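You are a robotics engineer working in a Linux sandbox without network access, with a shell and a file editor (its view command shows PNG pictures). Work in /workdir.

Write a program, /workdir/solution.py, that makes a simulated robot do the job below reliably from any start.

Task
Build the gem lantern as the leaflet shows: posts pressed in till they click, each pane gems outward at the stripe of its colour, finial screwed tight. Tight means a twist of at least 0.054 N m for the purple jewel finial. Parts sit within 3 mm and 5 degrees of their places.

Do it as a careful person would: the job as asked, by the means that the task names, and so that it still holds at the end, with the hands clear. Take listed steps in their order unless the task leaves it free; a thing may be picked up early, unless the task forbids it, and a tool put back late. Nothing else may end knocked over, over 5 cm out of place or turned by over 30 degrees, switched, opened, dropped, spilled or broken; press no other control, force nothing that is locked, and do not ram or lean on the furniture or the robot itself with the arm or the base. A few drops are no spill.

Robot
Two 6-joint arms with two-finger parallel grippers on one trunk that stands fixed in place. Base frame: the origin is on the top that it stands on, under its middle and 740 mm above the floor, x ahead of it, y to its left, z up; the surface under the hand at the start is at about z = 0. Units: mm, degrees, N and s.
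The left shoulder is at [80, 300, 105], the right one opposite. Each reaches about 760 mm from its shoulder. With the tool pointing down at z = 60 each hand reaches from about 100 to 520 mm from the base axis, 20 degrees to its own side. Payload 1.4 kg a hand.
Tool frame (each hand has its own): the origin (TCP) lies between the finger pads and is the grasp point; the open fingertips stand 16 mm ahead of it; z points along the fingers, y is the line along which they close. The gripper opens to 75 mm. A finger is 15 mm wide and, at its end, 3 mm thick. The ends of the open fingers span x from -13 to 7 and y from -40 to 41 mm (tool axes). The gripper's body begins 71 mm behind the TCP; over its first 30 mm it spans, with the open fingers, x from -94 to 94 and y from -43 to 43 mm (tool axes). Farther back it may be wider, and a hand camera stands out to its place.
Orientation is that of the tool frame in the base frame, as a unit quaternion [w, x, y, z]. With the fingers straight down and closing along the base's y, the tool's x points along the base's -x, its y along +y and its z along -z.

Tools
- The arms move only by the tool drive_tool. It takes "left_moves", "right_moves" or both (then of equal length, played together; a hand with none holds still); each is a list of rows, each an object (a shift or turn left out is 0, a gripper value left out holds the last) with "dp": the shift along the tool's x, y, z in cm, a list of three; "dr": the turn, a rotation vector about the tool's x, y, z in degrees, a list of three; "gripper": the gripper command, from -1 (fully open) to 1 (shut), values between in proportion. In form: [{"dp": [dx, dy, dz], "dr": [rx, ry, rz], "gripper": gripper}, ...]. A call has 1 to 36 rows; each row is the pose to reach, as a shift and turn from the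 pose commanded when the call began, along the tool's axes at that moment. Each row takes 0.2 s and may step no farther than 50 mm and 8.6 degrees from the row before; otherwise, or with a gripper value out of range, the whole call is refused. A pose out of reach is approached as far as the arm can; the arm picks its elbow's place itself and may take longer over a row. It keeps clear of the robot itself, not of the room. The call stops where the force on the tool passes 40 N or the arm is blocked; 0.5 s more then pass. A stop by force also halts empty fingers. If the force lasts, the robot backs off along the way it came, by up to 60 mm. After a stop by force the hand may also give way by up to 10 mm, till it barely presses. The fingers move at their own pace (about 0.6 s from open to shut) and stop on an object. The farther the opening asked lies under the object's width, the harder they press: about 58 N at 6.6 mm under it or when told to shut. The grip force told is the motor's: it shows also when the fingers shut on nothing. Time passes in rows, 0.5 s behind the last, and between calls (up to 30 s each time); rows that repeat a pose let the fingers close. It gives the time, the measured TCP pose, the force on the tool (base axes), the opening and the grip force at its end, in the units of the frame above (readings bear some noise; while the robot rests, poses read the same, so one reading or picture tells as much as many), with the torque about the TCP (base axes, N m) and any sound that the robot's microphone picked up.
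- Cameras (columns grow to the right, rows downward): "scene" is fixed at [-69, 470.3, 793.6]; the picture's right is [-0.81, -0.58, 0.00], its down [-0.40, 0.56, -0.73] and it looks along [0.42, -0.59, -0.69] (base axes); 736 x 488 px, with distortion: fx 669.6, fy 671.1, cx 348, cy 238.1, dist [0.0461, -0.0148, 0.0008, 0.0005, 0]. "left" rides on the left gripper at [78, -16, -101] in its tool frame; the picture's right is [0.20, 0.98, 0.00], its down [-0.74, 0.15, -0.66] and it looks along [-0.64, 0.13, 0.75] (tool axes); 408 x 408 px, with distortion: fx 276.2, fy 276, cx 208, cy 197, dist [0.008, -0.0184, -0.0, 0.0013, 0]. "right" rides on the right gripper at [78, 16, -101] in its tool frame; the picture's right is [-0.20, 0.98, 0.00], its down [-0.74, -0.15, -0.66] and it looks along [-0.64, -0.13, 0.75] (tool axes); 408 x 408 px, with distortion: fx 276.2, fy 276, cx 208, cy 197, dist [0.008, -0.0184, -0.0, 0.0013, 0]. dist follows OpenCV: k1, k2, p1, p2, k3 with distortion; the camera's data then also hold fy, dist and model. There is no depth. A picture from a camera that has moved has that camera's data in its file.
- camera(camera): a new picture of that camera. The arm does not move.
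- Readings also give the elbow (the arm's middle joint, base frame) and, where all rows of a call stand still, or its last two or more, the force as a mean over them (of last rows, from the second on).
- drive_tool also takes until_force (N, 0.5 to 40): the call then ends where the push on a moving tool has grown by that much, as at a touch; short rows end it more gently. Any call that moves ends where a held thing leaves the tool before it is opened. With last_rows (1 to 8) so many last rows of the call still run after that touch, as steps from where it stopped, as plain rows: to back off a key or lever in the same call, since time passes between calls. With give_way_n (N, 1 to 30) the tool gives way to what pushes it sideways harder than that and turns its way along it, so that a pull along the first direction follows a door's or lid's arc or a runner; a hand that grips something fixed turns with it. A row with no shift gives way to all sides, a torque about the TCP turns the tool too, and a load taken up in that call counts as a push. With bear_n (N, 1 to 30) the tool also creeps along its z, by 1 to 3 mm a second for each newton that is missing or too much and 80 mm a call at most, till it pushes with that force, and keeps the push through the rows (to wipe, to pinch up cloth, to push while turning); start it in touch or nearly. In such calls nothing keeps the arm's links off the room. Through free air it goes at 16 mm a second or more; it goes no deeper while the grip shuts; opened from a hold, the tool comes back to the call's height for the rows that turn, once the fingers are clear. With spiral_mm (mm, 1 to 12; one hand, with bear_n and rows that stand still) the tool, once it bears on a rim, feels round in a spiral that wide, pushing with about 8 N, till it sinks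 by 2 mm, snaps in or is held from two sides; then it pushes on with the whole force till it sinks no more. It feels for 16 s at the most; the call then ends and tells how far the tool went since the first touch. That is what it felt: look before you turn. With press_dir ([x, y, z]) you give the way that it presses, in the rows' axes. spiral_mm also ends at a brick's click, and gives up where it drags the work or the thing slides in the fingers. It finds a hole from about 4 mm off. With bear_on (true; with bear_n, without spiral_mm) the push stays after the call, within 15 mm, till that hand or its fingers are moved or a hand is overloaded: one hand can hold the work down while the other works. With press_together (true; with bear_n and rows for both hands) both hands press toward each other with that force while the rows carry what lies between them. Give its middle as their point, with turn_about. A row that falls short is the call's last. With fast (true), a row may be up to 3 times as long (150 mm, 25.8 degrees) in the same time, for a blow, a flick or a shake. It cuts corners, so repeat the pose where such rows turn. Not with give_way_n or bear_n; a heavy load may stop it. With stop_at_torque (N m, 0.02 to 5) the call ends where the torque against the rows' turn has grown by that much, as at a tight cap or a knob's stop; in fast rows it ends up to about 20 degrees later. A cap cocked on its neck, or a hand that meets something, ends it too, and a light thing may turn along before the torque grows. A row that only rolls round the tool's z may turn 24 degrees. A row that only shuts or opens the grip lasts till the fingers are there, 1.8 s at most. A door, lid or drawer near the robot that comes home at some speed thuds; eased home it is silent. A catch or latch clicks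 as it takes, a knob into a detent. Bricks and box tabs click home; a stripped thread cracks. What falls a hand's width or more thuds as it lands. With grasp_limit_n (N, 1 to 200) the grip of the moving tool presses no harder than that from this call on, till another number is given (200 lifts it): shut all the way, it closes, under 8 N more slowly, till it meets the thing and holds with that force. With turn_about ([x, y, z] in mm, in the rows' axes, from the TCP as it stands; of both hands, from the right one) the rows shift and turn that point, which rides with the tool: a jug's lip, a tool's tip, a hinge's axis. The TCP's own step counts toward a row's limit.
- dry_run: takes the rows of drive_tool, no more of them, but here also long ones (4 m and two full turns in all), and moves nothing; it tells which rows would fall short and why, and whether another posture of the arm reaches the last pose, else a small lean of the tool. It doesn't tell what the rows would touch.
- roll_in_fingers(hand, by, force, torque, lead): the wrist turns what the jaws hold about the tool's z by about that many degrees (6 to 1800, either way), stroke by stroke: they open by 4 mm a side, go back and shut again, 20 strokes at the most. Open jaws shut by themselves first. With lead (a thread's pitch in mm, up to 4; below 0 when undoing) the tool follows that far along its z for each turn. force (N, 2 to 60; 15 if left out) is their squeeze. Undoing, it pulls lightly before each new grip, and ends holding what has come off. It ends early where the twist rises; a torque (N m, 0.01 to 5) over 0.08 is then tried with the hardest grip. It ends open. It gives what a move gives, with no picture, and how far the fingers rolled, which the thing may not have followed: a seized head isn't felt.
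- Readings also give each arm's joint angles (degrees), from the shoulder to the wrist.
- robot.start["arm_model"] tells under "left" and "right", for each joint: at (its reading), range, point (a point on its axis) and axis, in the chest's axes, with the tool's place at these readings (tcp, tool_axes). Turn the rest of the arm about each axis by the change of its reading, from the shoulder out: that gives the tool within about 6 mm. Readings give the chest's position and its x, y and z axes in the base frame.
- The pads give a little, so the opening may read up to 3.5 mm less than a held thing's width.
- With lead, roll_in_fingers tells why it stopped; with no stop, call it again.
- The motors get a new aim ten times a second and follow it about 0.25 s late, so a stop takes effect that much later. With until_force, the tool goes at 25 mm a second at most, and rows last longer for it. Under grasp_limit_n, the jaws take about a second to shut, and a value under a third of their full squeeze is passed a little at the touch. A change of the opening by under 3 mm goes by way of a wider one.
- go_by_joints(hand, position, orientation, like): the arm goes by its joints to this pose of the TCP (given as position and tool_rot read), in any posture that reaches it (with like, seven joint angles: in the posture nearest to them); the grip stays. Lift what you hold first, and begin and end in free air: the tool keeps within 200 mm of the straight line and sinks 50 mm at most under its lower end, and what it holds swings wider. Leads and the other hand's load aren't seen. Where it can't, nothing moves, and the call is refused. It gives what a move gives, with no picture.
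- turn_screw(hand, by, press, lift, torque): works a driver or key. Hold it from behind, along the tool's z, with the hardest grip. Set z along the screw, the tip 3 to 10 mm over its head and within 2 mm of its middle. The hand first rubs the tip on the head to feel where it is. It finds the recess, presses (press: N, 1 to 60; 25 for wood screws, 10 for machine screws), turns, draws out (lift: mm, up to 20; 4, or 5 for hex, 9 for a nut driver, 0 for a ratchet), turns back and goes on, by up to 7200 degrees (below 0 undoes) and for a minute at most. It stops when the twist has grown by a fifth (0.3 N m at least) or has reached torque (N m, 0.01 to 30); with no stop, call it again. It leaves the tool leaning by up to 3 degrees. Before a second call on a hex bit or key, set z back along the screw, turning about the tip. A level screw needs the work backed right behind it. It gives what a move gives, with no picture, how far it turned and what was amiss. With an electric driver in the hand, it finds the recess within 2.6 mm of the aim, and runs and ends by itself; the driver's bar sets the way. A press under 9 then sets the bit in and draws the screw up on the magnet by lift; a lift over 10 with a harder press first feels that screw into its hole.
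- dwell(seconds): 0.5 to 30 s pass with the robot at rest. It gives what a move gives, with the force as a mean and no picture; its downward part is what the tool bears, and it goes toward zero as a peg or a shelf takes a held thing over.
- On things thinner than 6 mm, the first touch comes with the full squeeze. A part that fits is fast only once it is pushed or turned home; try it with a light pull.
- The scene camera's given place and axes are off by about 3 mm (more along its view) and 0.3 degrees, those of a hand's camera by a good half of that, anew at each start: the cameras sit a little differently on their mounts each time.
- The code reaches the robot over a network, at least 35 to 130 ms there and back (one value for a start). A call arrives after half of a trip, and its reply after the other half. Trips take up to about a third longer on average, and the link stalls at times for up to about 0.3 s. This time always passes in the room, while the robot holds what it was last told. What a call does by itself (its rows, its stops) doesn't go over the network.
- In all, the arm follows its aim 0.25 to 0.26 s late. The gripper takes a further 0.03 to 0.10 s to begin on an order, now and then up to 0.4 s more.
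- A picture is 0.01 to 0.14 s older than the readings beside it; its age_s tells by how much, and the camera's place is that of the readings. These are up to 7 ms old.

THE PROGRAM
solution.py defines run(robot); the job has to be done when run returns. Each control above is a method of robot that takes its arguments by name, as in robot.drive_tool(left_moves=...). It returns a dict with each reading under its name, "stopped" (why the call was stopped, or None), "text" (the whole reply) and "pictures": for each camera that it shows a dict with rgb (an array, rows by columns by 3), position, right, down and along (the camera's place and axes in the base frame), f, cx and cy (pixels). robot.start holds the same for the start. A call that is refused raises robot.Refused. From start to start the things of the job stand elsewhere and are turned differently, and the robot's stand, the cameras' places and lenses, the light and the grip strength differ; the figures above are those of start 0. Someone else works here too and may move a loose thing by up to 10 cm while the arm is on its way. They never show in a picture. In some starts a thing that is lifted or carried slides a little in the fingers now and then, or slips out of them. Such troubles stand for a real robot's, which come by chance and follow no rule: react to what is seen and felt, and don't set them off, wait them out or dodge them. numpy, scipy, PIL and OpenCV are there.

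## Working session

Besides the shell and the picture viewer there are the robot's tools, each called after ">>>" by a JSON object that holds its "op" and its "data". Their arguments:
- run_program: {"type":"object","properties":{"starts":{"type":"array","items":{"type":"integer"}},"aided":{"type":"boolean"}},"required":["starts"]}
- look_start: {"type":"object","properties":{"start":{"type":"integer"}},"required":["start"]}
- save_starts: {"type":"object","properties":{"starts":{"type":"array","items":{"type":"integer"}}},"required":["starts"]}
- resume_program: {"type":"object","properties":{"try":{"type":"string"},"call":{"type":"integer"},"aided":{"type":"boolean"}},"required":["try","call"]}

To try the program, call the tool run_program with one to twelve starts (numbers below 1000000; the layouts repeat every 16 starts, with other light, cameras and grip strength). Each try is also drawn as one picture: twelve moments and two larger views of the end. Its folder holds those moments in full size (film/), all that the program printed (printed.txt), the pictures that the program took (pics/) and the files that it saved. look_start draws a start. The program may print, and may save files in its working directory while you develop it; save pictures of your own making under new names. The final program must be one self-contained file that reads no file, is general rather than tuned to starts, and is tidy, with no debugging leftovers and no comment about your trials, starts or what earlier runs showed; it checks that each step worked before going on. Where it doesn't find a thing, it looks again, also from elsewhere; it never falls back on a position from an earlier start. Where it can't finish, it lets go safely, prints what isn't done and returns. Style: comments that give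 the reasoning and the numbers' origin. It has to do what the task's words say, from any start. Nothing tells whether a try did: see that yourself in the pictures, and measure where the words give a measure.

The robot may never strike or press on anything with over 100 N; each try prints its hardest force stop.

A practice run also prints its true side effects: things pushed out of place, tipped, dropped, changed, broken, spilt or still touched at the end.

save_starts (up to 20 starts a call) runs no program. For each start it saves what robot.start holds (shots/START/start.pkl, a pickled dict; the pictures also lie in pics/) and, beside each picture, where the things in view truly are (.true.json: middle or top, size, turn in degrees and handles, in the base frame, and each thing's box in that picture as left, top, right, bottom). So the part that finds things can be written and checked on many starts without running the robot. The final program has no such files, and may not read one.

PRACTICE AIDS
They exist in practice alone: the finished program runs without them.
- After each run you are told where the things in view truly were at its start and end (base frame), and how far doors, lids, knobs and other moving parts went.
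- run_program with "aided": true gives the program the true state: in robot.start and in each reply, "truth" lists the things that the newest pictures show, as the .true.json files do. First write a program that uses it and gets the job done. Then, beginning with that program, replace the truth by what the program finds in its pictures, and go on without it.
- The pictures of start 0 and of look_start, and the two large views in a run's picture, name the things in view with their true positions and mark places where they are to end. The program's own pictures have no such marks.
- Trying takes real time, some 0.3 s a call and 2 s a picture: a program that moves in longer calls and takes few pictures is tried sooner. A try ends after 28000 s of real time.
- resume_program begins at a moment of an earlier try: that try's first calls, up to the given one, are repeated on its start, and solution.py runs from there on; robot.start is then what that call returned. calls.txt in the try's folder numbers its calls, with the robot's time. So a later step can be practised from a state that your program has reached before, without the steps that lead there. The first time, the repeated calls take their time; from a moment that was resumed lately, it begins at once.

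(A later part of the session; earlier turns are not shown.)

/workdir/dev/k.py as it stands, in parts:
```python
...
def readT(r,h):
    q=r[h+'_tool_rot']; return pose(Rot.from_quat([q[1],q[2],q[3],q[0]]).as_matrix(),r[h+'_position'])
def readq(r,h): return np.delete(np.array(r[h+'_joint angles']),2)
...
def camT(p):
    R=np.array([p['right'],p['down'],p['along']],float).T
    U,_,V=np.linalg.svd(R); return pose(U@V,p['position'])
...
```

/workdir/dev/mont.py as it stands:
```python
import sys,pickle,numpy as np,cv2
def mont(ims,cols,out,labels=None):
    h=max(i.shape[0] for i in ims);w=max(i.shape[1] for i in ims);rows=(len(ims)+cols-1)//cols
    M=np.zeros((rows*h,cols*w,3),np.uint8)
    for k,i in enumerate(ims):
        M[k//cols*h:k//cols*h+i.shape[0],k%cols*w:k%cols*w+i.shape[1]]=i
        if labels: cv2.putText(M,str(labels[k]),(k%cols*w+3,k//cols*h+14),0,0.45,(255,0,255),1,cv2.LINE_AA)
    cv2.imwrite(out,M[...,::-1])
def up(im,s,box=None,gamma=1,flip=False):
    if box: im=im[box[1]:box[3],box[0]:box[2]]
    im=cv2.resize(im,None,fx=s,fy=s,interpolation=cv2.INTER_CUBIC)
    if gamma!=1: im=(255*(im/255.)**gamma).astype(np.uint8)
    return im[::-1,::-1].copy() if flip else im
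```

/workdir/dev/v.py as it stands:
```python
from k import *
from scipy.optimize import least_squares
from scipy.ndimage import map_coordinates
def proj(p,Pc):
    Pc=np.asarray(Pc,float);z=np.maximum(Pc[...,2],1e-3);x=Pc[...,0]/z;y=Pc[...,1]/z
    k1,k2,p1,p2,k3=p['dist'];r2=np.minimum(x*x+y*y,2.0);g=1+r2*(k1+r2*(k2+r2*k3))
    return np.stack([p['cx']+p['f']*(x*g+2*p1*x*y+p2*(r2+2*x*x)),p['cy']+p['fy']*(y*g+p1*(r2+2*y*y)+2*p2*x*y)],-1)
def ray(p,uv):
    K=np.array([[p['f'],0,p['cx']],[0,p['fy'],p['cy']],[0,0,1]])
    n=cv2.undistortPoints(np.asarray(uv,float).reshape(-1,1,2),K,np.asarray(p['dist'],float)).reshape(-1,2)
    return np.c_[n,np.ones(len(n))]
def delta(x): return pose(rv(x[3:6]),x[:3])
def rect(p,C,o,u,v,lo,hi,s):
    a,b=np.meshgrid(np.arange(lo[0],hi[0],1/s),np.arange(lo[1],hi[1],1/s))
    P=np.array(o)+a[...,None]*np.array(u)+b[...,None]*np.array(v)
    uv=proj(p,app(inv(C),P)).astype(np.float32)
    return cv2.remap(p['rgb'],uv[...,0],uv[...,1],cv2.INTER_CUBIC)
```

```bash
cd /workdir; grep -A5 -m1 -B1 small runs/004_start7/out.txt | cut -c1-150;  grep -A5 -m1 -B1 small runs/004_start5/out.txt | cut -c1-150; grep -A5 -m1 -B1 small runs/004_start13/out.txt | cut -c1-150; grep STOP runs/004*/out.txt; python3 - <<'E'
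import sys; sys.path.insert(0,'/workdir/dev')
from mont import *
L=[l for l in pickle.load(open('runs/004_start7/log_left.pkl','rb')) if l['tag']=='grip']
R=[l for l in pickle.load(open('runs/004_start7/log_right.pkl','rb')) if l['tag']=='own']
mont([up(l['pic']['rgb'],1.2,(0,0,408,340),0.7,flip=True) for l in L+R[1:2]],3,'tmp/b.png',range(9))
E
```

```text
cal t 23.1 pos [216.7 -53.5 172.9] err [ 0.4 -1.1 -0.7] [0.2  0.37 0.31] F [0.9, -1.0, -0.2] [0.03, -1.42, 0.44] M [0.02, -0.02, 0.04] w 75.0 0.0  {}
small t 24.3 pos [218.5 -52.6 172.4] err [ 0.2 -0.2 -1.2] [0.13 0.32 0.38] F [-0.6, -0.5, -1.1] [-0.16, -0.55, -0.18] M [0.03, -0.01, 0.03] w 75.0 0.0
small t 25.5 pos [214.6 -52.8 173.2] err [ 0.3 -0.4 -0.4] [0.08 0.32 0.12] F [0.3, -1.1, 0.8] [0.37, -1.43, 0.47] M [-0.03, -0.02, -0.01] w 75.0 0.1  
small t 26.7 pos [216.3 -51.2 173.7] err [-0.  -0.8  0.1] [0.05 0.36 0.27] F [0.6, -1.4, -0.3] [0.21, -1.0, 0.81] M [0.01, 0.02, 0.02] w 75.0 0.0  {}
small t 27.9 pos [216.4 -53.8 173.8] err [0.1 0.6 0.2] [-0.11  0.35  0.24] F [-0.5, 1.5, -0.3] [-0.69, 2.0, -0.89] M [0.0, -0.01, 0.04] w 75.0 0.2  {}
small t 29.1 pos [216.4 -52.9 175. ] err [ 0.1 -0.5 -0.6] [0.05 0.36 0.27] F [0.3, 0.9, -0.4] [0.12, -0.86, -0.26] M [0.0, 0.0, -0.03] w 75.0 0.1  {}
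cal t 32.0 pos [371.9 -69.5 191.4] err [ 1.6 -1.  -1.4] [0.02 0.06 0.16] F [-1.0, 0.6, -1.4] [-0.07, 0.69, -1.09] M [0.01, 0.02, 0.02] w 75.0 0.1  {}
cal t 18.7 pos [279.5  77.2 185.6] err [-0.1  0.2 -0.2] [-0.22 -0.14  0.01] F [-1.1, 0.3, -1.5] [-1.33, 0.87, -1.18] M [-0.04, 0.01, 0.01] w 75.1 0.1 
small t 19.9 pos [282.   76.6 185.8] err [ 0.4 -0.4  0. ] [-0.21 -0.01  0.1 ] F [-1.6, 2.3, -0.9] [-1.45, 0.95, -1.2] M [-0.04, -0.01, -0.02] w 75.1 0
small t 21.1 pos [277.7  76.8 185.9] err [ 0.1 -0.2  0.1] [-0.1   0.1   0.09] F [3.0, -0.7, 0.8] [1.98, -0.82, 1.2] M [-0.03, 0.01, 0.01] w 75.1 0.1  
small t 22.3 pos [279.2  78.4 185.8] err [-0.4 -0.6  0. ] [-0.1  -0.01  0.11] F [0.7, -0.4, -1.1] [-0.49, -0.29, -0.9] M [0.01, 0.01, 0.0] w 75.1 0.0 
small t 23.5 pos [278.4  75.2 186. ] err [-1.2  0.2  0.2] [-0.1   0.1   0.09] F [-1.6, 0.9, -1.3] [-1.12, 0.94, -1.13] M [0.03, 0.04, 0.0] w 75.1 0.1 
small t 24.8 pos [279.1  76.5 187.8] err [-0.5 -0.5  0. ] [-0.11 -0.11  0.24] F [-0.4, 0.6, -1.2] [-1.19, 0.35, -1.31] M [-0.03, 0.0, -0.01] w 75.1 0.
cal t 29.9 pos [308.3 172.8 194.2] err [ 0.6 -0.2 -0.5] [0.11 0.15 0.23] F [-0.8, -0.8, -0.1] [-0.35, -0.36, -0.2] M [0.05, -0.07, 0.02] w 75.1 0.1  {
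cal t 19.7 pos [285.8 -18.3 185.8] err [0.7 0.3 0. ] [-0.02  0.02 -0.3 ] F [-1.2, 1.6, -0.3] [-1.17, 1.4, -1.19] M [-0.04, 0.0, 0.01] w 75.1 0.0  {'he
small t 21.0 pos [287.5 -18.8 185.3] err [ 0.4 -0.2 -0.5] [-0.01  0.15 -0.21] F [-1.9, 2.4, -1.6] [-2.25, 2.02, -1.58] M [-0.02, -0.02, 0.0] w 75.1 0.
small t 22.3 pos [283.5 -18.4 184.9] err [ 0.4  0.2 -0.9] [ 0.13  0.36 -0.24] F [2.8, -1.2, 1.9] [1.84, -1.56, 1.03] M [-0.03, -0.04, 0.02] w 75.1 0.0
small t 23.6 pos [285.5 -17.1 184.9] err [ 0.4 -0.5 -0.9] [ 0.25  0.25 -0.1 ] F [0.0, -0.2, -0.4] [-0.25, 0.37, -0.51] M [0.03, -0.01, -0.02] w 75.1 0
small t 24.9 pos [285.9 -20.2 185.2] err [ 0.8  0.4 -0.6] [-0.01  0.13 -0.32] F [-0.3, 0.2, -1.1] [-1.45, 1.76, -1.63] M [-0.05, 0.01, 0.0] w 75.1 0.1
small t 26.2 pos [285.4 -19.3 186.5] err [ 0.3 -0.7 -1.3] [ 0.12  0.25 -0.22] F [1.6, -0.7, 0.1] [0.85, -0.83, 0.5] M [0.0, 0.01, -0.01] w 75.1 0.1  {
cal t 31.5 pos [327.5  71.4 194.3] err [-0.9 -0.3 -0.4] [ 0.2  -0.01  0.09] F [-0.2, -0.9, 1.1] [0.38, -0.58, 1.04] M [0.01, 0.03, 0.01] w 75.1 0.0  {
```

View /workdir/tmp/b.png

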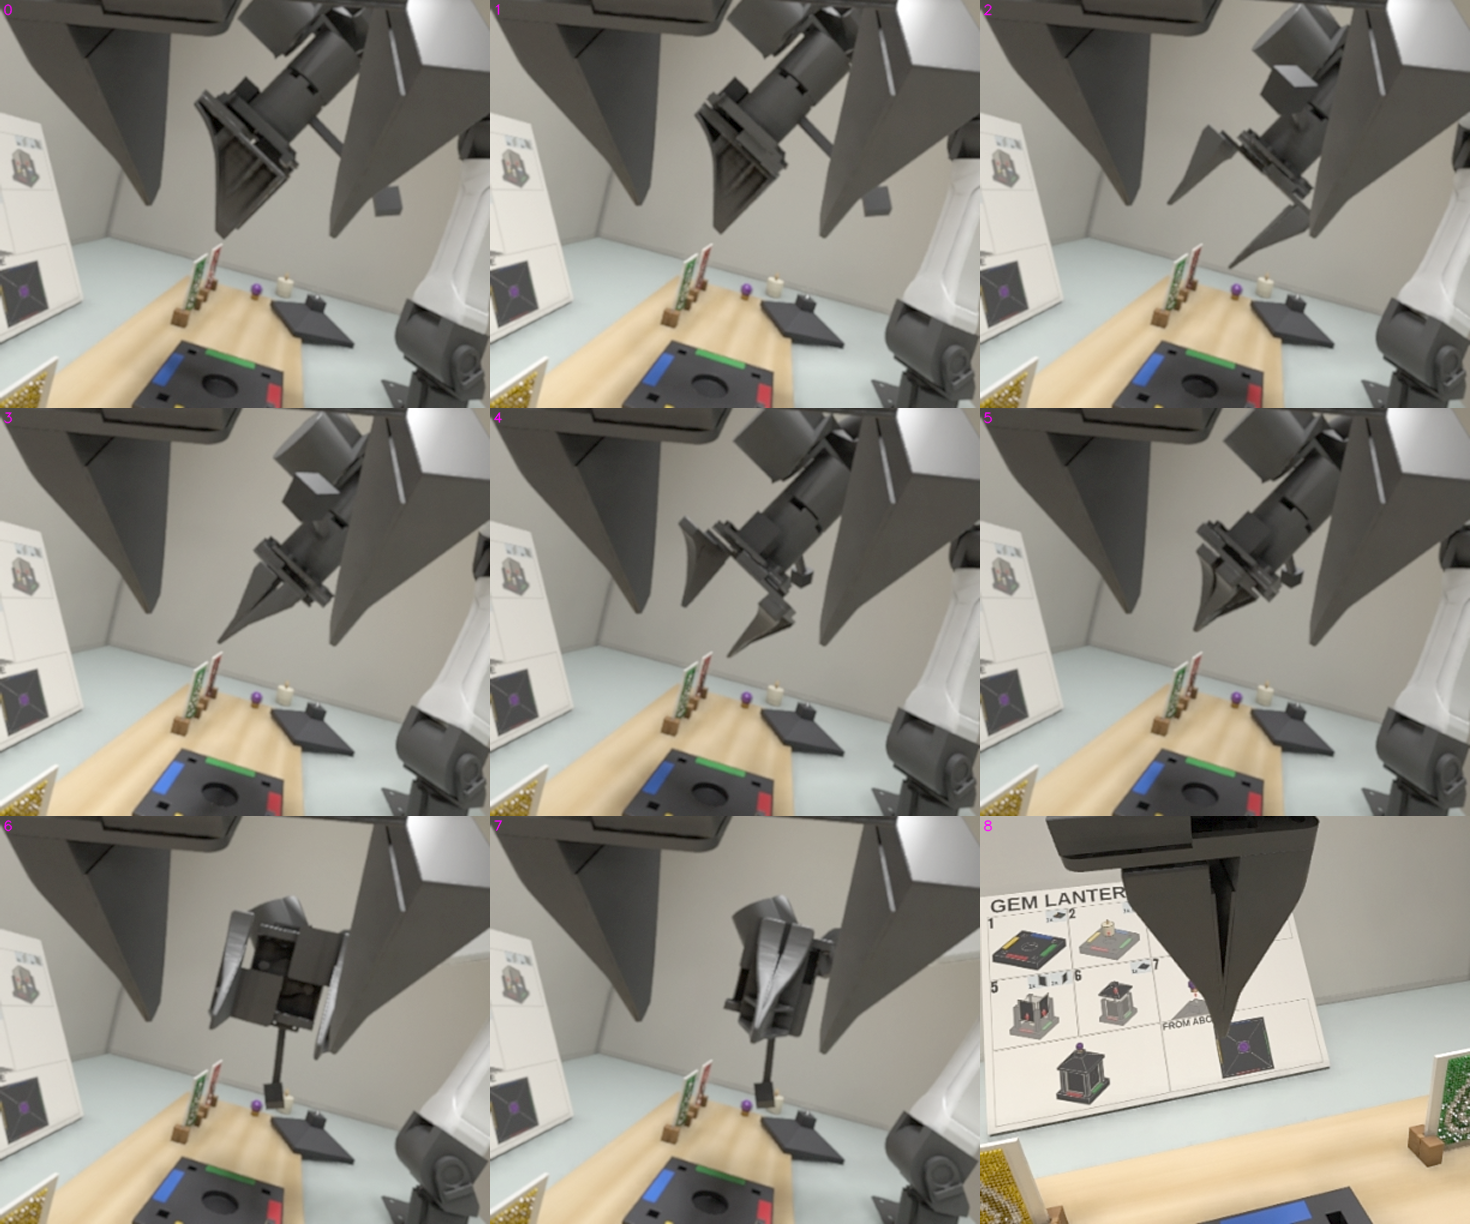

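```bash
cd /workdir; grep -h "{'" runs/004*/out.txt | sed 's/err.*{/{/' | head; python3 - <<'E'
import sys; sys.path.insert(0,'/workdir/dev')
from mont import *
from v import *
L=[l for l in pickle.load(open('runs/004_start7/log_left.pkl','rb')) if l['tag']=='grip']
ims=[]
for i,u,o,lo,hi in((1,0,0,(-120,-200),(120,30)),(3,1,-5,(-70,-200),(70,30)),(2,1,-5,(-70,-200),(70,30))):
    l=L[i];T=readT(l['read'],'right');s=3
    im=up(rect(l['pic'],camT(l['pic']),T[:3,3]+o*T[:3,0],T[:3,u],T[:3,2],lo,hi,s),1,None,.6)
    for a in range(-200,200,20):
        for b in range(-200,40,20): cv2.circle(im,((a-lo[0])*s,(b-lo[1])*s),3 if a==0 or b%100==0 else 1,(255,0,0),-1)
    ims.append(im)
cv2.imwrite('tmp/a.png',np.hstack(ims)[...,::-1])
E
```

```text
park t 3.4 pos [255.5 370.2 279.8] {'head pan, tilt': [-4.9, 60.4]}
park t 6.8 pos [ 251.4 -369.9  277.8] {'head pan, tilt': [-4.9, 60.4]}
cal t 10.9 pos [258.1  57.  197. ] {'head pan, tilt': [-4.9, 60.4]}
cal t 14.8 pos [369.8  67.8 189.6] {'head pan, tilt': [-4.9, 60.4]}
cal t 19.7 pos [285.8 -18.3 185.8] {'head pan, tilt': [-4.9, 60.4]}
small t 21.0 pos [287.5 -18.8 185.3] {'head pan, tilt': [-4.9, 60.4]}
small t 22.3 pos [283.5 -18.4 184.9] {'head pan, tilt': [-4.9, 60.4]}
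small t 23.6 pos [285.5 -17.1 184.9] {'head pan, tilt': [-4.9, 60.4]}
small t 24.9 pos [285.9 -20.2 185.2] {'head pan, tilt': [-4.9, 60.4]}
small t 26.2 pos [285.4 -19.3 186.5] {'head pan, tilt': [-4.9, 60.4]}
```

View /workdir/tmp/a.png

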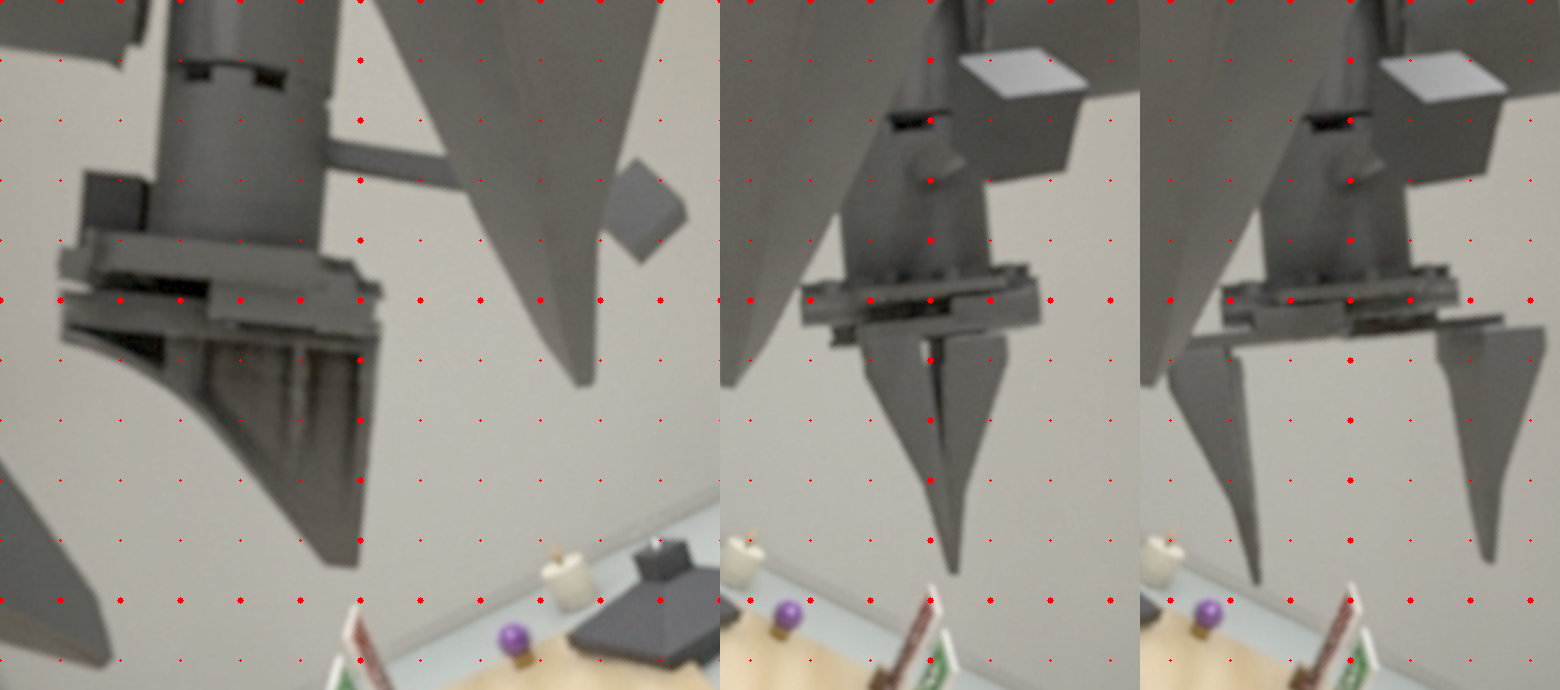

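```bash
mkdir -p /workdir/src; cd /workdir/src; cat > 10_geom.py <<'E'
# ---------------------------------------------------------------- frames and arm kinematics
# A pose is a 4x4 matrix; lengths are in mm, angles in degrees.

UP = np.array([0.0, 0.0, 1.0])
HANDS = ("right", "left")
SIDE = {"left": 1, "right": -1}
OTHER = {"left": "right", "right": "left"}


def norm(v):
    return np.linalg.norm(v, axis=-1)


def unit(v):
    v = np.asarray(v, float)
    return v / np.maximum(norm(v), 1e-9)[..., None]


def shift(*xyz):
    pose = np.eye(4)
    pose[:3, 3] = np.hstack(xyz)
    return pose


def turn(*vector):
    """The pose that turns about a rotation vector."""
    pose = np.eye(4)
    pose[:3, :3] = cv2.Rodrigues(np.radians(np.hstack(vector).astype(float)))[0]
    return pose


def about(axis, angle):
    """Turns about the x, y or z axis (0, 1, 2); an array of angles gives a stack of poses."""
    angle = np.radians(angle)
    pose = np.zeros(np.shape(angle) + (4, 4)) + np.eye(4)
    i, j = (axis + 1) % 3, (axis + 2) % 3
    pose[..., i, i] = pose[..., j, j] = np.cos(angle)
    pose[..., j, i] = np.sin(angle)
    pose[..., i, j] = -np.sin(angle)
    return pose


def yawed(angle):
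    return about(2, angle)


def nudge(six):
    """A shift and a rotation vector as a pose."""
    return shift(six[:3]) @ turn(six[3:])


def rotvec(pose):
    return Rotation.from_matrix(pose[..., :3, :3]).as_rotvec(degrees=True)


def inv(pose):
    return np.linalg.inv(pose)


def at(pose):
    return pose[..., :3, 3]


def carry(pose, points):
    """Points (rows) of a pose's frame in its parent's frame; also for a stack of poses."""
    turned = np.asarray(points, float) @ np.swapaxes(pose[..., :3, :3], -1, -2)
    return turned + (at(pose) if pose.ndim == 2 else at(pose)[..., None, :])


def tilt_of(pose):
    return np.degrees(np.arccos(np.clip(pose[..., 2, 2], -1, 1)))


def yaw_of(pose):
    return np.degrees(np.arctan2(pose[1, 0] - pose[0, 1], pose[0, 0] + pose[1, 1]))


def wrap(angle, period=360.0):
    return (angle + period / 2) % period - period / 2


def pivot(point, rotation):
    return shift(point) @ rotation @ shift(-np.asarray(point))


# Link lengths, as they follow from the points and axes in robot.start["arm_model"].
ARM_FOOT = np.array([60.0, 300.0, 105.0])
SHOULDER_OUT, UPPER_ARM, FOREARM, FOREARM_BEND, WRIST_LINK = 20.0, 264.0, 252.24, 13.76, 74.0
WRIST_TO_TCP = np.array([44.0, 0.0, 166.5])
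JOINT_RANGE = np.array([[-148, 173], [-88, 118], [2, 175], [-88, 88], [2, 178], [-118, 118]], float)


def link_frames(hand, joints):
    """Frames at the foot, shoulder, elbow, the wrist's three joints and the TCP."""
    q = np.moveaxis(np.asarray(joints, float), -1, 0)
    mirror = -SIDE[hand]
    steps = [shift(ARM_FOOT * [1, SIDE[hand], 1]) @ about(2, mirror * q[0]),
             shift(SHOULDER_OUT, 0, 0) @ about(1, q[1]),
             shift(0, 0, UPPER_ARM) @ about(1, q[2] - FOREARM_BEND),
             shift(0, 0, FOREARM) @ about(1, q[3] + FOREARM_BEND),
             shift(0, 0, WRIST_LINK) @ about(0, mirror * (q[4] - 90)),
             about(2, mirror * q[5]),
             shift(WRIST_TO_TCP)]
    return list(itertools.accumulate(steps, np.matmul))


def forward(hand, joints):
    return link_frames(hand, joints)[-1]


def inverse(hand, tool):
    """Joint angles (elbow up) for a tool pose or a stack of them; NaN beyond the arm's length."""
    mirror = -SIDE[hand]
    wrist = at(tool) - tool[..., :3, :3] @ WRIST_TO_TCP - ARM_FOOT * [1, SIDE[hand], 1]
    heading = np.degrees(np.arctan2(wrist[..., 1], wrist[..., 0]))
    local = yawed(-heading) @ tool
    swing = np.degrees(np.arcsin(np.clip(-local[..., 1, 2], -1, 1)))
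    roll = np.degrees(np.arctan2(local[..., 1, 0], local[..., 1, 1]))
    pitch = np.arctan2(local[..., 0, 2], local[..., 2, 2]) % (2 * np.pi)
    out = norm(wrist[..., :2]) - SHOULDER_OUT - WRIST_LINK * np.sin(pitch)
    rise = wrist[..., 2] - WRIST_LINK * np.cos(pitch)
    with np.errstate(invalid="ignore"):
        bend = np.arccos((out**2 + rise**2 - UPPER_ARM**2 - FOREARM**2) / (2 * UPPER_ARM * FOREARM))
    shoulder = np.degrees(np.arctan2(out, rise)
                          - np.arctan2(FOREARM * np.sin(bend), UPPER_ARM + FOREARM * np.cos(bend)))
    elbow = np.degrees(bend) + FOREARM_BEND
    return np.stack([mirror * heading, shoulder, elbow, np.degrees(pitch) - shoulder - elbow,
                     90 + mirror * swing, mirror * roll], -1)


def joint_room(joints):
    """Degrees left to the nearest joint end; negative where the pose can't be reached."""
    room = np.minimum(joints - JOINT_RANGE[:, 0], JOINT_RANGE[:, 1] - joints).min(-1)
    return np.nan_to_num(room, nan=-99.0)


E
cat > 00_head.py <<'E'
"""Builds the gem lantern."""
import itertools

import cv2
import numpy as np
from scipy import ndimage
from scipy.spatial import ConvexHull
from scipy.spatial.transform import Rotation


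E
cd /workdir; python3 - <<'E'
import sys; sys.path.insert(0,'/workdir/dev')
from mont import *
L=pickle.load(open('runs/003_start0/log_right.pkl','rb'))
def c(i,x,y,n):
    k=i-5;x-=k%3*530;y-=k//3*416
    u,v=int(407.5-x/1.3),int(319.5-y/1.3);print(n,L[i]['pic']['rgb'][v-1:v+2,u-1:u+2].reshape(-1,3).mean(0).round())
for a in [(5,60,330,'wood'),(5,230,260,'plinth'),(5,163,320,'Y'),(5,240,224,'B'),(5,338,290,'G'),(5,270,400,'R'),(5,403,175,'holder'),(5,300,130,'table'),(7,1290,295,'candle top'),(7,1310,345,'candle side'),(7,1308,277,'flame'),(12,835,1170,'pane edge'),(12,810,1120,'ygem'),(13,1270,1060,'ggem'),(13,1490,1020,'rgem'),(13,1380,1080,'pane edge'),(11,258,1150,'post'),(11,140,1200,'rack'),(15,800,1620,'roof'),(16,1318,1510,'finial'),(16,1320,1548,'brass'),(16,1500,1550,'table'),(9,818,565,'bgem'),(13,1300,900,'wall'),(15,785,1511,'stud')]: c(*a)
E
```

```text
wood [236. 206. 155.]
plinth [48. 47. 46.]
Y [225. 186.  58.]
B [27. 43. 85.]
G [ 60. 131.  65.]
R [194.  78.  81.]
holder [91. 62. 32.]
table [173. 178. 169.]
candle top [206. 192. 164.]
candle side [117. 104.  81.]
flame [155. 118.  61.]
pane edge [135. 115.  86.]
ygem [75. 55. 10.]
ggem [35. 53. 24.]
rgem [60. 15. 12.]
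pane edge [100.  90.  71.]
post [39. 34. 27.]
rack [167. 123.  76.]
roof [49. 48. 50.]
finial [ 96.  49. 123.]
brass [96. 65. 30.]
table [109. 111. 102.]
bgem [43. 50. 78.]
wall [126. 120. 108.]
stud [85. 82. 75.]
```

```bash
cd /workdir/src; cat > 20_shapes.py <<'E'
# ---------------------------------------------------------------- shapes of the kit and the robot
# Sizes were measured in close pictures, with the plinth's 132 mm top as the ruler.

# Rough colours in full light. Only the direction of a change between two of them is used.
COLOUR = {"black": (52, 50, 48), "hole": (20, 19, 18), "wood": (215, 180, 128),
          "brown": (135, 95, 55), "white": (200, 188, 162), "steel": (120, 116, 106),
          "red": (194, 72, 76), "green": (60, 131, 65), "blue": (50, 82, 160),
          "yellow": (225, 186, 58), "purple": (96, 45, 123), "brass": (140, 98, 42),
          "room": (170, 168, 152), "robot": (40, 40, 40),
          "red gems": (110, 28, 24), "green gems": (50, 88, 36), "blue gems": (48, 60, 105),
          "yellow gems": (140, 104, 22)}
PAINTS = list(COLOUR)


def log_colour(rgb):
    """Log brightness and two log colour ratios: shade changes only the first of them."""
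    mix = np.array([[0.33, 0.34, 0.33], [1.0, -1.0, 0.0], [0.5, 0.5, -1.0]], np.float32)
    return np.log(np.asarray(rgb, np.float32) + 14) @ mix.T


PAINT_TONE = log_colour([COLOUR[paint] for paint in PAINTS])


class Solid:
    """A convex piece of one colour: its face planes and its edges."""

    def __init__(self, corners, paint):
        self.corners = np.asarray(corners, float)
        self.paint = PAINTS.index(paint)
        self.middle = (self.corners.min(0) + self.corners.max(0)) / 2
        self.radius = norm(self.corners - self.middle).max()
        hull = ConvexHull(self.corners)
        self.planes = np.unique(hull.equations.round(5) + 0.0, axis=0)
        self.edges = []
        for face, neighbours in enumerate(hull.neighbors):
            for corner, other in enumerate(neighbours):
                normals = hull.equations[[face, other], :3]
                if face < other and normals[0] @ normals[1] < 0.9999:
                    ends = self.corners[np.delete(hull.simplices[face], corner)]
                    self.edges.append((*ends, *normals))


def block(x, y, z, paint, pose=np.eye(4)):
    return Solid(carry(pose, list(itertools.product(x, y, z))), paint)


def lathe(sides, profile, paint):
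    """A regular polygon swept along z through (half width across the flats, height) pairs."""
    angles = (np.arange(sides) + 0.5) * 2 * np.pi / sides
    ring = np.c_[np.cos(angles), np.sin(angles)] / np.cos(np.pi / sides)
    return Solid([(*(r * corner), z) for r, z in profile for corner in ring], paint)


class Shape:
    """Solids in one frame, with points along their edges to match against pictures."""

    def __init__(self, solids):
        self.solids = solids
        self.corners = np.vstack([solid.corners for solid in solids])
        self.middle = (self.corners.min(0) + self.corners.max(0)) / 2
        rows = []
        for number, solid in enumerate(solids):
            for start, end, first, second in solid.edges:
                length = norm(end - start)
                count = int(np.clip(length / 2.5, 1, 40))
                line = len(rows)
                rows += [(*(start + (end - start) * (i + 0.5) / count), *unit(end - start), *first,
                          *second, length / count, number, line, i) for i in range(count)]
        rows = np.array(rows)
        self.point, self.along, self.first, self.second = np.split(rows[:, :12], 4, axis=1)
        self.spacing = rows[:, 12]
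        self.solid, self.line, self.rank = rows[:, 13:].T.astype(int)


QUARTERS = [yawed(90 * k) for k in range(4)]
BOARD_TOP, PLINTH_TOP, RACK_TOP, HOLDER_TOP = 9.0, 33.0, 26.0, 31.0
BOARD_X, BOARD_Y = (-95.0, 165.0), (-400.0, 400.0)
SOCKET, POST_HEIGHT, TENON, PANE_HEIGHT, RECESS_DEPTH = 45.0, 100.0, 12.0, 98.0, 6.0
# The board's frame has its origin on the table under the plinth's middle; x points to the blue
# stripe and y to the yellow one.
STRIPE_YAW = {"blue": 0, "yellow": 90, "red": 180, "green": -90}
RACK_X, RACK_Y = -50.0, (165.0, 215.0, 265.0, 315.0)
HOLDER_X, HOLDER_Y = 95.0, (310.0, 190.0, -190.0, -310.0)


def board_shape():
    paint_layer = (PLINTH_TOP - 1, PLINTH_TOP + 0.1)
    solids = [block(BOARD_X, BOARD_Y, (0, BOARD_TOP), "wood"),
              block((-66, 66), (-66, 66), (BOARD_TOP, PLINTH_TOP), "black"),
              block((RACK_X - 15, RACK_X + 15), (142, 338), (BOARD_TOP, RACK_TOP), "brown")]
    for colour, yaw in STRIPE_YAW.items():
        solids.append(block((50.2, 63.7), (-30.1, 30.1), paint_layer, colour, yawed(yaw)))
        solids.append(block((39.5, 50.5), (39.5, 50.5), paint_layer, "hole", yawed(yaw)))
    for y, side in itertools.product(HOLDER_Y, (-1, 1)):
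        solids.append(block((HOLDER_X - 12, HOLDER_X + 12), (y + 33 * side, y + 47 * side),
                            (BOARD_TOP, HOLDER_TOP), "brown"))
    return Shape(solids)


def post_shape():
    """Origin at the shoulder. Four ribs form the grooves, which open into funnels at the top."""
    rib = [(x, y, z) for inner, z in ((2.2, 0), (2.2, 92), (5.5, POST_HEIGHT))
           for x in (inner, 9) for y in (inner, 9)]
    return Shape([Solid(carry(quarter, rib), "black") for quarter in QUARTERS]
                 + [lathe(4, [(4, -TENON), (5, 2 - TENON), (5, 92), (4, POST_HEIGHT)], "black")])


def pane_shape(colour):
    """Origin at the middle of the lower edge; the gems face +x."""
    return Shape([block((-1.5, 1.5), (-39.5, 39.5), (0, PANE_HEIGHT), "white"),
                  block((1.4, 2.3), (-32, 32), (6, 94), colour + " gems")])


BOARD = board_shape()
POST = post_shape()
CANDLE = Shape([lathe(24, [(19, 0), (19, 36)], "white"),
                lathe(12, [(2, 37), (4, 42), (4, 46), (0.8, 57)], "brass")])
ROOF = Shape([lathe(4, [(60, 0), (60, 6), (15, 36)], "black"),
              lathe(4, [(13, 36), (13, 54)], "black"), lathe(12, [(3, 54), (3, 62)], "steel")])
FINIAL = Shape([lathe(8, [(9, 10), (12, 21), (5, 32)], "purple"),
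                lathe(16, [(8.5, 0), (8.5, 10)], "brass")])


def finger_corners(side):
    """A finger with its pad at y = 0: a wedge that widens and thickens toward the hand."""
    sections = ((16, -7, 3), (-14, -32, 7), (-52, -66, 23), (-71, -94, 23))
    return np.array([(x, side * y, z) for z, back, thick in sections
                     for x in (back, 7) for y in (0, thick)], float)


def padded(corners, margin):
    return Solid([corner + margin * step for corner in np.asarray(corners, float)
                  for step in np.vstack([np.eye(3), -np.eye(3)])], "robot")


def box_corners(x, y, z):
    return np.array(list(itertools.product(x, y, z)), float)


# What the robot hides in a picture, with a margin for how well its place is known.
FINGER_MASK = {side: Shape([padded(finger_corners(side)[:12], 3)]) for side in (-1, 1)}
PALM_MASK = Shape([padded(box_corners((-94, 7), (-62, 62), (-100, -55)), 4)])
WRIST_MASK = Shape([padded(box_corners((-80, -10), (-35, 35), (-200, -100)), 10),
                    padded(box_corners((-15, 105), (-30, 30), (-130, -92)), 10)])
LINK_MASKS = [Shape([padded(box_corners((-50, 50), (-45, 45), z), 15)])
              for z in ((-105, 30), (-20, UPPER_ARM + 20), (-30, FOREARM + 20), (-30, 100))]


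E
cat > 30_vision.py <<'E'
# ---------------------------------------------------------------- pictures

class Picture:
    """One picture with its lens."""

    def __init__(self, camera, data):
        self.camera = camera
        self.rgb = np.asarray(data["rgb"])
        self.size = np.array(self.rgb.shape[1::-1])
        self.focal = np.array([data["f"], data.get("fy", data["f"])])
        self.centre = np.array([data["cx"], data["cy"]])
        self.lens = np.array(data.get("dist", np.zeros(5)), float)
        u, _, vt = np.linalg.svd(np.array([data["right"], data["down"], data["along"]]).T)
        self.told = shift(data["position"])
        self.told[:3, :3] = u @ vt
        self.smooth = cv2.GaussianBlur(self.rgb.astype(np.float32), (0, 0), 0.7)
        self.tone = log_colour(self.smooth)

    def pixel(self, points):
        """Where points given in the camera's frame appear."""
        xy = points[..., :2] / np.maximum(points[..., 2:], 1.0)
        x, y = xy[..., 0], xy[..., 1]
        k1, k2, p1, p2, k3 = self.lens
        r2 = np.minimum(x * x + y * y, 2.0)
        radial = 1 + r2 * (k1 + r2 * (k2 + r2 * k3))
        xy2 = np.clip(2 * x * y, -2, 2)
        skew = np.stack([p1 * xy2 + p2 * (r2 + np.minimum(2 * x * x, 4)),
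                         p2 * xy2 + p1 * (r2 + np.minimum(2 * y * y, 4))], -1)
        return self.centre + self.focal * (xy * radial[..., None] + skew)

    def rays(self, pixels):
        """Directions in the camera's frame, scaled to a depth of 1."""
        pixels = np.asarray(pixels, float).reshape(-1, 2)
        rays = np.c_[(pixels - self.centre) / self.focal, np.ones(len(pixels))]
        for _ in range(3):
            rays[:, :2] += (pixels - self.pixel(rays)) / self.focal
        return rays

    def holds(self, pixels, margin=3):
        return ((pixels >= margin) & (pixels <= self.size - 1 - margin)).all(-1)


def sample(image, pixels):
    """Image values at a 2-D array of pixel positions."""
    return cv2.remap(image, pixels.astype(np.float32), None, cv2.INTER_LINEAR,
                     borderMode=cv2.BORDER_REPLICATE)


def cast(scene, eye, rays):
    """What each ray meets first in a list of (shape, pose): distance, body, solid, face, paint."""
    depth = np.full(len(rays), np.inf)
    met = np.full((len(rays), 4), -1)
    met[:, 3] = PAINTS.index("room")
    length2 = (rays**2).sum(1)
    for body, (shape, pose) in enumerate(scene):
        origin, local = (eye - at(pose)) @ pose[:3, :3], rays @ pose[:3, :3]
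        for number, solid in enumerate(shape.solids):
            toward = solid.middle - origin
            near = np.flatnonzero(toward @ toward - (local @ toward)**2 / length2 < solid.radius**2)
            if not len(near):
                continue
            rate = local[near] @ solid.planes[:, :3].T + 1e-12
            reach = -(solid.planes[:, :3] @ origin + solid.planes[:, 3]) / rate
            entries = np.where(rate < 0, reach, -np.inf)
            entry = entries.max(1)
            hit = ((entry < np.where(rate > 0, reach, np.inf).min(1)) & (entry > 0)
                   & (entry < depth[near]))
            depth[near[hit]] = entry[hit]
            met[near[hit]] = (body, number, 0, solid.paint)
            met[near[hit], 2] = entries.argmax(1)[hit]
    return depth, met


class Edges:
    """The edges that one body of a scene should show, and the steps in the picture near them."""

    MISS = 0.08  # weight of "this edge does not show" against a clear step's weight of 1

    def __init__(self, picture, camera, scene, body):
        shape, pose = scene[body]
        self.picture = picture
        sight = carry(inv(pose), at(camera)) - shape.point
        first, second = (sight * shape.first).sum(1) > 0, (sight * shape.second).sum(1) > 0
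        sharp = (shape.first * shape.second).sum(1) < 0.85
        to_camera = inv(camera) @ pose
        local = carry(to_camera, shape.point)
        pixel = picture.pixel(local)
        along = picture.pixel(carry(to_camera, shape.point + shape.along)) - pixel
        stride = np.ceil(3.5 / np.maximum(norm(along) * shape.spacing, 0.05)).astype(int)
        keep = np.flatnonzero(((first != second) | (first & sharp)) & (local[:, 2] > 25)
                              & picture.holds(pixel) & (shape.rank % stride == stride // 2))
        across = unit(along[keep]) @ np.array([[0, 1], [-1, 0]])
        sides = np.vstack([pixel[keep] - 1.3 * across, pixel[keep] + 1.3 * across, pixel[keep]])
        depth, met = cast(scene, at(camera), picture.rays(sides) @ camera[:3, :3].T)
        before, after, _ = np.split(met, 3)
        own = [(side[:, 0] == body) & (side[:, 1] == shape.solid[keep]) for side in (before, after)]
        robot = PAINTS.index("robot")
        shows = ((own[0] | own[1]) & (before != after).any(1)
                 & (np.split(depth, 3)[2] > local[keep, 2] - 0.6)
                 & (before[:, 3] != robot) & (after[:, 3] != robot))
        keep = keep[shows]
        self.count = len(keep)
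        self.pixel, self.across = pixel[keep], across[shows]
        self.change = PAINT_TONE[after[shows, 3]] - PAINT_TONE[before[shows, 3]]
        self.clear = norm(self.change) > 0.5
        # Pixels across the edge for each mm of shift and each degree of turn about the middle.
        points = carry(pose, shape.point[keep])
        push = np.stack([((picture.pixel(carry(inv(camera), points + 0.1 * axis)) - self.pixel)
                          * self.across).sum(1) / 0.1 for axis in np.eye(3)], 1)
        self.centre = carry(pose, shape.middle)
        self.rate = np.c_[push, np.radians(np.cross(points - self.centre, push))]
        # Points of one edge share its error of about 0.3 px and 0.15 mm, so each counts for less.
        mates = np.bincount(shape.line[keep], minlength=1)[shape.line[keep]]
        self.variance = 0.3**2 + (0.3**2 + (0.15 * norm(push))**2) * (1 + mates) / 2
        self.vote = np.where(self.clear, 1.0, 0.6) / np.sqrt(1 + mates / 4)
        self.offset = self.strength = None

    def search(self, span):
        """Finds the best steps in colour within span pixels to both sides of each point."""
        steps = np.arange(-span - 2, span + 2.01, 0.5)
        line = self.pixel[:, None] + steps[None, :, None] * self.across[:, None]
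        aside = (self.across @ np.array([[0, 1], [-1, 0]]))[:, None]
        colours = sum(sample(self.picture.smooth, line + k * aside) for k in (-1.2, 0, 1.2)) / 3
        slope = norm(colours[:, 4:-2] - colours[:, 2:-4])
        tone = log_colour(colours)
        change = (tone[:, 6:] - tone[:, :-6])[:, 1:-1]
        agree = np.maximum((unit(change) * unit(self.change)[:, None]).sum(2), 0)
        wanted = np.minimum(0.45 * norm(self.change), 0.5)[:, None] + 1e-6
        strength = np.where(self.clear[:, None], np.minimum(norm(change) / wanted, 1) * agree**2,
                            np.clip(norm(change) / 0.15 - 0.2, 0, 0.8))
        low, peak, high = slope[:, :-2], slope[:, 1:-1], slope[:, 2:]
        strength *= (peak > low) & (peak >= high) & self.picture.holds(line[:, 4:-4], 1)
        offset = steps[4:-4] + 0.25 * (high - low) / np.maximum(2 * peak - low - high, 1e-3)
        best = np.argsort(-strength, axis=1)[:, :3 + int(span / 6)]
        self.strength = np.take_along_axis(strength, best, 1)
        self.offset = np.clip(np.take_along_axis(offset, best, 1), -99, 99)

    def _kernel(self, moves, blur):
        miss = self.offset - (moves @ self.rate.T)[..., None]
        return self.strength * np.exp(-0.5 * np.minimum((miss / blur)**2, 40))

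    def score(self, moves, blur):
        return np.log1p(self._kernel(moves, blur).max(-1) / self.MISS) @ self.vote

    def share(self, move):
        """The part of the edges that the picture shows where this move puts them."""
        found = self._kernel(move, 0.9).max(-1) > 0.2
        return float(found @ self.vote / self.vote.sum())

    def evidence(self, move, blur):
        """Normal equations for the move, each step weighted by how near this move comes to it."""
        kernel = self._kernel(move, blur)
        weight = kernel / (self.MISS + kernel.sum(1, keepdims=True)) / self.variance[:, None]
        weight /= max(1.0, blur)**2
        return (self.rate.T * weight.sum(1)) @ self.rate, self.rate.T @ (weight * self.offset).sum(1)

    def best_move(self, mean, spread, wide):
        """The most likely move under a normal prior. A wide search starts from many draws."""
        stiffness = np.linalg.inv(spread + 1e-8 * np.eye(6))
        starts, blurs = [np.zeros(6)], [1.2, 0.8, 0.6, 0.6]
        if wide:
            doubt = np.sqrt(((self.rate @ spread) * self.rate).sum(1))
            self.search(int(np.clip(3 * np.percentile(doubt, 80), 5, 70)))
            blur = np.clip(np.median(doubt) / 3.5, 1.2, 6)
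            draws = np.random.default_rng(0).multivariate_normal(mean, 1.3 * spread, 900,
                                                                 check_valid="ignore")
            scores = np.hstack([self.score(some, blur) for some in np.split(draws, 9)])
            starts += list(draws[np.argsort(-scores)[:12]])
            blurs = list(np.geomspace(blur, 0.6, 9))
        else:
            self.search(5)
        moves = []
        for move in starts:
            for blur in blurs:
                information, pull = self.evidence(move, blur)
                move = np.linalg.solve(information + stiffness, pull + stiffness @ mean)
            moves.append(move)
        return max(moves, key=lambda move: self.score(move, 0.9)
                   - 0.5 * (move - mean) @ stiffness @ (move - mean))


E
cat > /workdir/dev/lib.py <<'E'
import glob,pickle,sys
exec(compile(''.join(open(f).read() for f in sorted(glob.glob('/workdir/src/*.py'))),'/workdir/tmp/all.py','exec'))
open('/workdir/tmp/all.py','w').write(''.join(open(f).read() for f in sorted(glob.glob('/workdir/src/*.py'))))
from mont import mont,up
np.set_printoptions(precision=2,suppress=True,linewidth=170)
def overlay(pic,cam,scene,s=3,box=None,gamma=.7,bodies=None):
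    im=up(pic.rgb,s,None,gamma).copy()
    for b,(sh,_) in enumerate(scene):
        if PAINTS[sh.solids[0].paint]=='robot' or (bodies is not None and b not in bodies): continue
        e=Edges(pic,cam,scene,b)
        if not e.count: continue
        e.search(5);ok=e._kernel(np.zeros(6),0.9).max(-1)>.2
        for p,o in zip(e.pixel,ok):
            cv2.circle(im,tuple(np.round(((p+.5)*s-.5)*8).astype(int).tolist()),max(6,int(2.5*s)),(0,255,255) if o else (255,0,0),-1,cv2.LINE_AA,3)
    if box is not None:
        box=[int(max(0,b*s)) for b in box];im=im[box[1]:box[3],box[0]:box[2]]
    return im[::-1,::-1].copy() if pic.camera!='scene' else im
def fit_rel(pic,cam,scene,body,sig,movecam):
    "independent fit; moves the camera (movecam) or the body"
    sh,pose=scene[body];c=carry(pose,sh.middle)
    if movecam:
        J=np.eye(6);d=c-at(cam);J[:3,3:]=np.radians(np.cross(np.eye(3),d).T);S=J@np.diag(np.square(sig))@J.T
    else: S=np.diag(np.square(sig))*1.
    tot=np.zeros(6);sc=list(scene)
    for it in range(4):
        e=Edges(pic,cam,sc,body)
        if e.count<8: return None,0,None
        m=e.best_move(-tot,S,it==0);tot+=m
        M=shift(m[:3])@pivot(e.centre,turn(m[3:]))
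        if movecam: cam=inv(M)@cam
        else: sc[body]=(sh,M@sc[body][1])
    return (cam if movecam else sc[body][1]),e.share(m),e
MOUNT0={h:np.array([[SIDE[h]*0.2034,-0.7385,-0.6428,77.6],[0.9791,SIDE[h]*0.1534,SIDE[h]*0.1335,-SIDE[h]*16.2],[0,-0.6565,0.7543,-100.6],[0,0,0,1]]) for h in HANDS}
def truth_things(s):
    import json
    T={}
    for c in ['scene','left','right']:
        for t in json.load(open(f'/workdir/shots/{s%16}/pics/000_{c}.true.json'))['things']: T[(t['name'],tuple(t.get('centre',[0])))]=t
    return list(T.values())
def static_scene(s):
    O=[t for t in truth_things(s) if 'plinth' in t['name']][0]['centre'];B=shift(O[0],O[1],0)
    sc=[(BOARD,B)]+[(POST,B@shift(RACK_X,y,RACK_TOP)) for y in RACK_Y]
    sc+=[(pane_shape(c),B@shift(HOLDER_X,y,BOARD_TOP)@yawed(180)@about(1,2.)) for c,y in zip(('blue','yellow','green','red'),HOLDER_Y)]
    for t in truth_things(s):
        for k,sh,h in (('candle',CANDLE,57),('roof',ROOF,62),('finial',FINIAL,32)):
            if k in t['name']: sc.append((sh,shift(t['centre'])@yawed(t['yaw'])@shift(0,0,-h/2)))
    return sc
def own_mask(h,cam,w=75):
    T=cam@inv(MOUNT0[h]);return [(FINGER_MASK[s],T@shift(0,s*w/2,0)) for s in(-1,1)]+[(PALM_MASK,T)]
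E
cd /workdir/dev; cat > t1.py <<'E'
from lib import *
import time
L=pickle.load(open('../runs/003_start0/log_right.pkl','rb'))
ims=[]
for i in (5,10,13,14):
    p=Picture('right',L[i]['pic']);sc=static_scene(0)
    t=time.time();cam,sh,e=fit_rel(p,p.told,sc+own_mask('right',p.told),0,[6,6,6,2,2,2],True);print(time.time()-t,sh,e.count,at(cam)-at(p.told),rotvec(cam@inv(p.told)))
    ims.append(overlay(p,cam,sc+own_mask('right',cam),2,(0,0,408,260)))
mont(ims,2,'../tmp/a.png')
E
python3 t1.py
```

```text
0.06921815872192383 0.8817367247503501 349 [ 1.99 -0.33  1.13] [-1.31  0.54  0.87]
0.04042792320251465 0.7707776405668453 189 [ 2.69 -5.17 -1.07] [-1.31 -0.55  0.73]
0.02452993392944336 0.6771425068583857 108 [ -4.52 -12.73  11.61] [1.78 2.1  2.65]
0.023096799850463867 0.7136754575393012 104 [-3.25 -4.05  3.34] [0.64 0.81 1.05]
```

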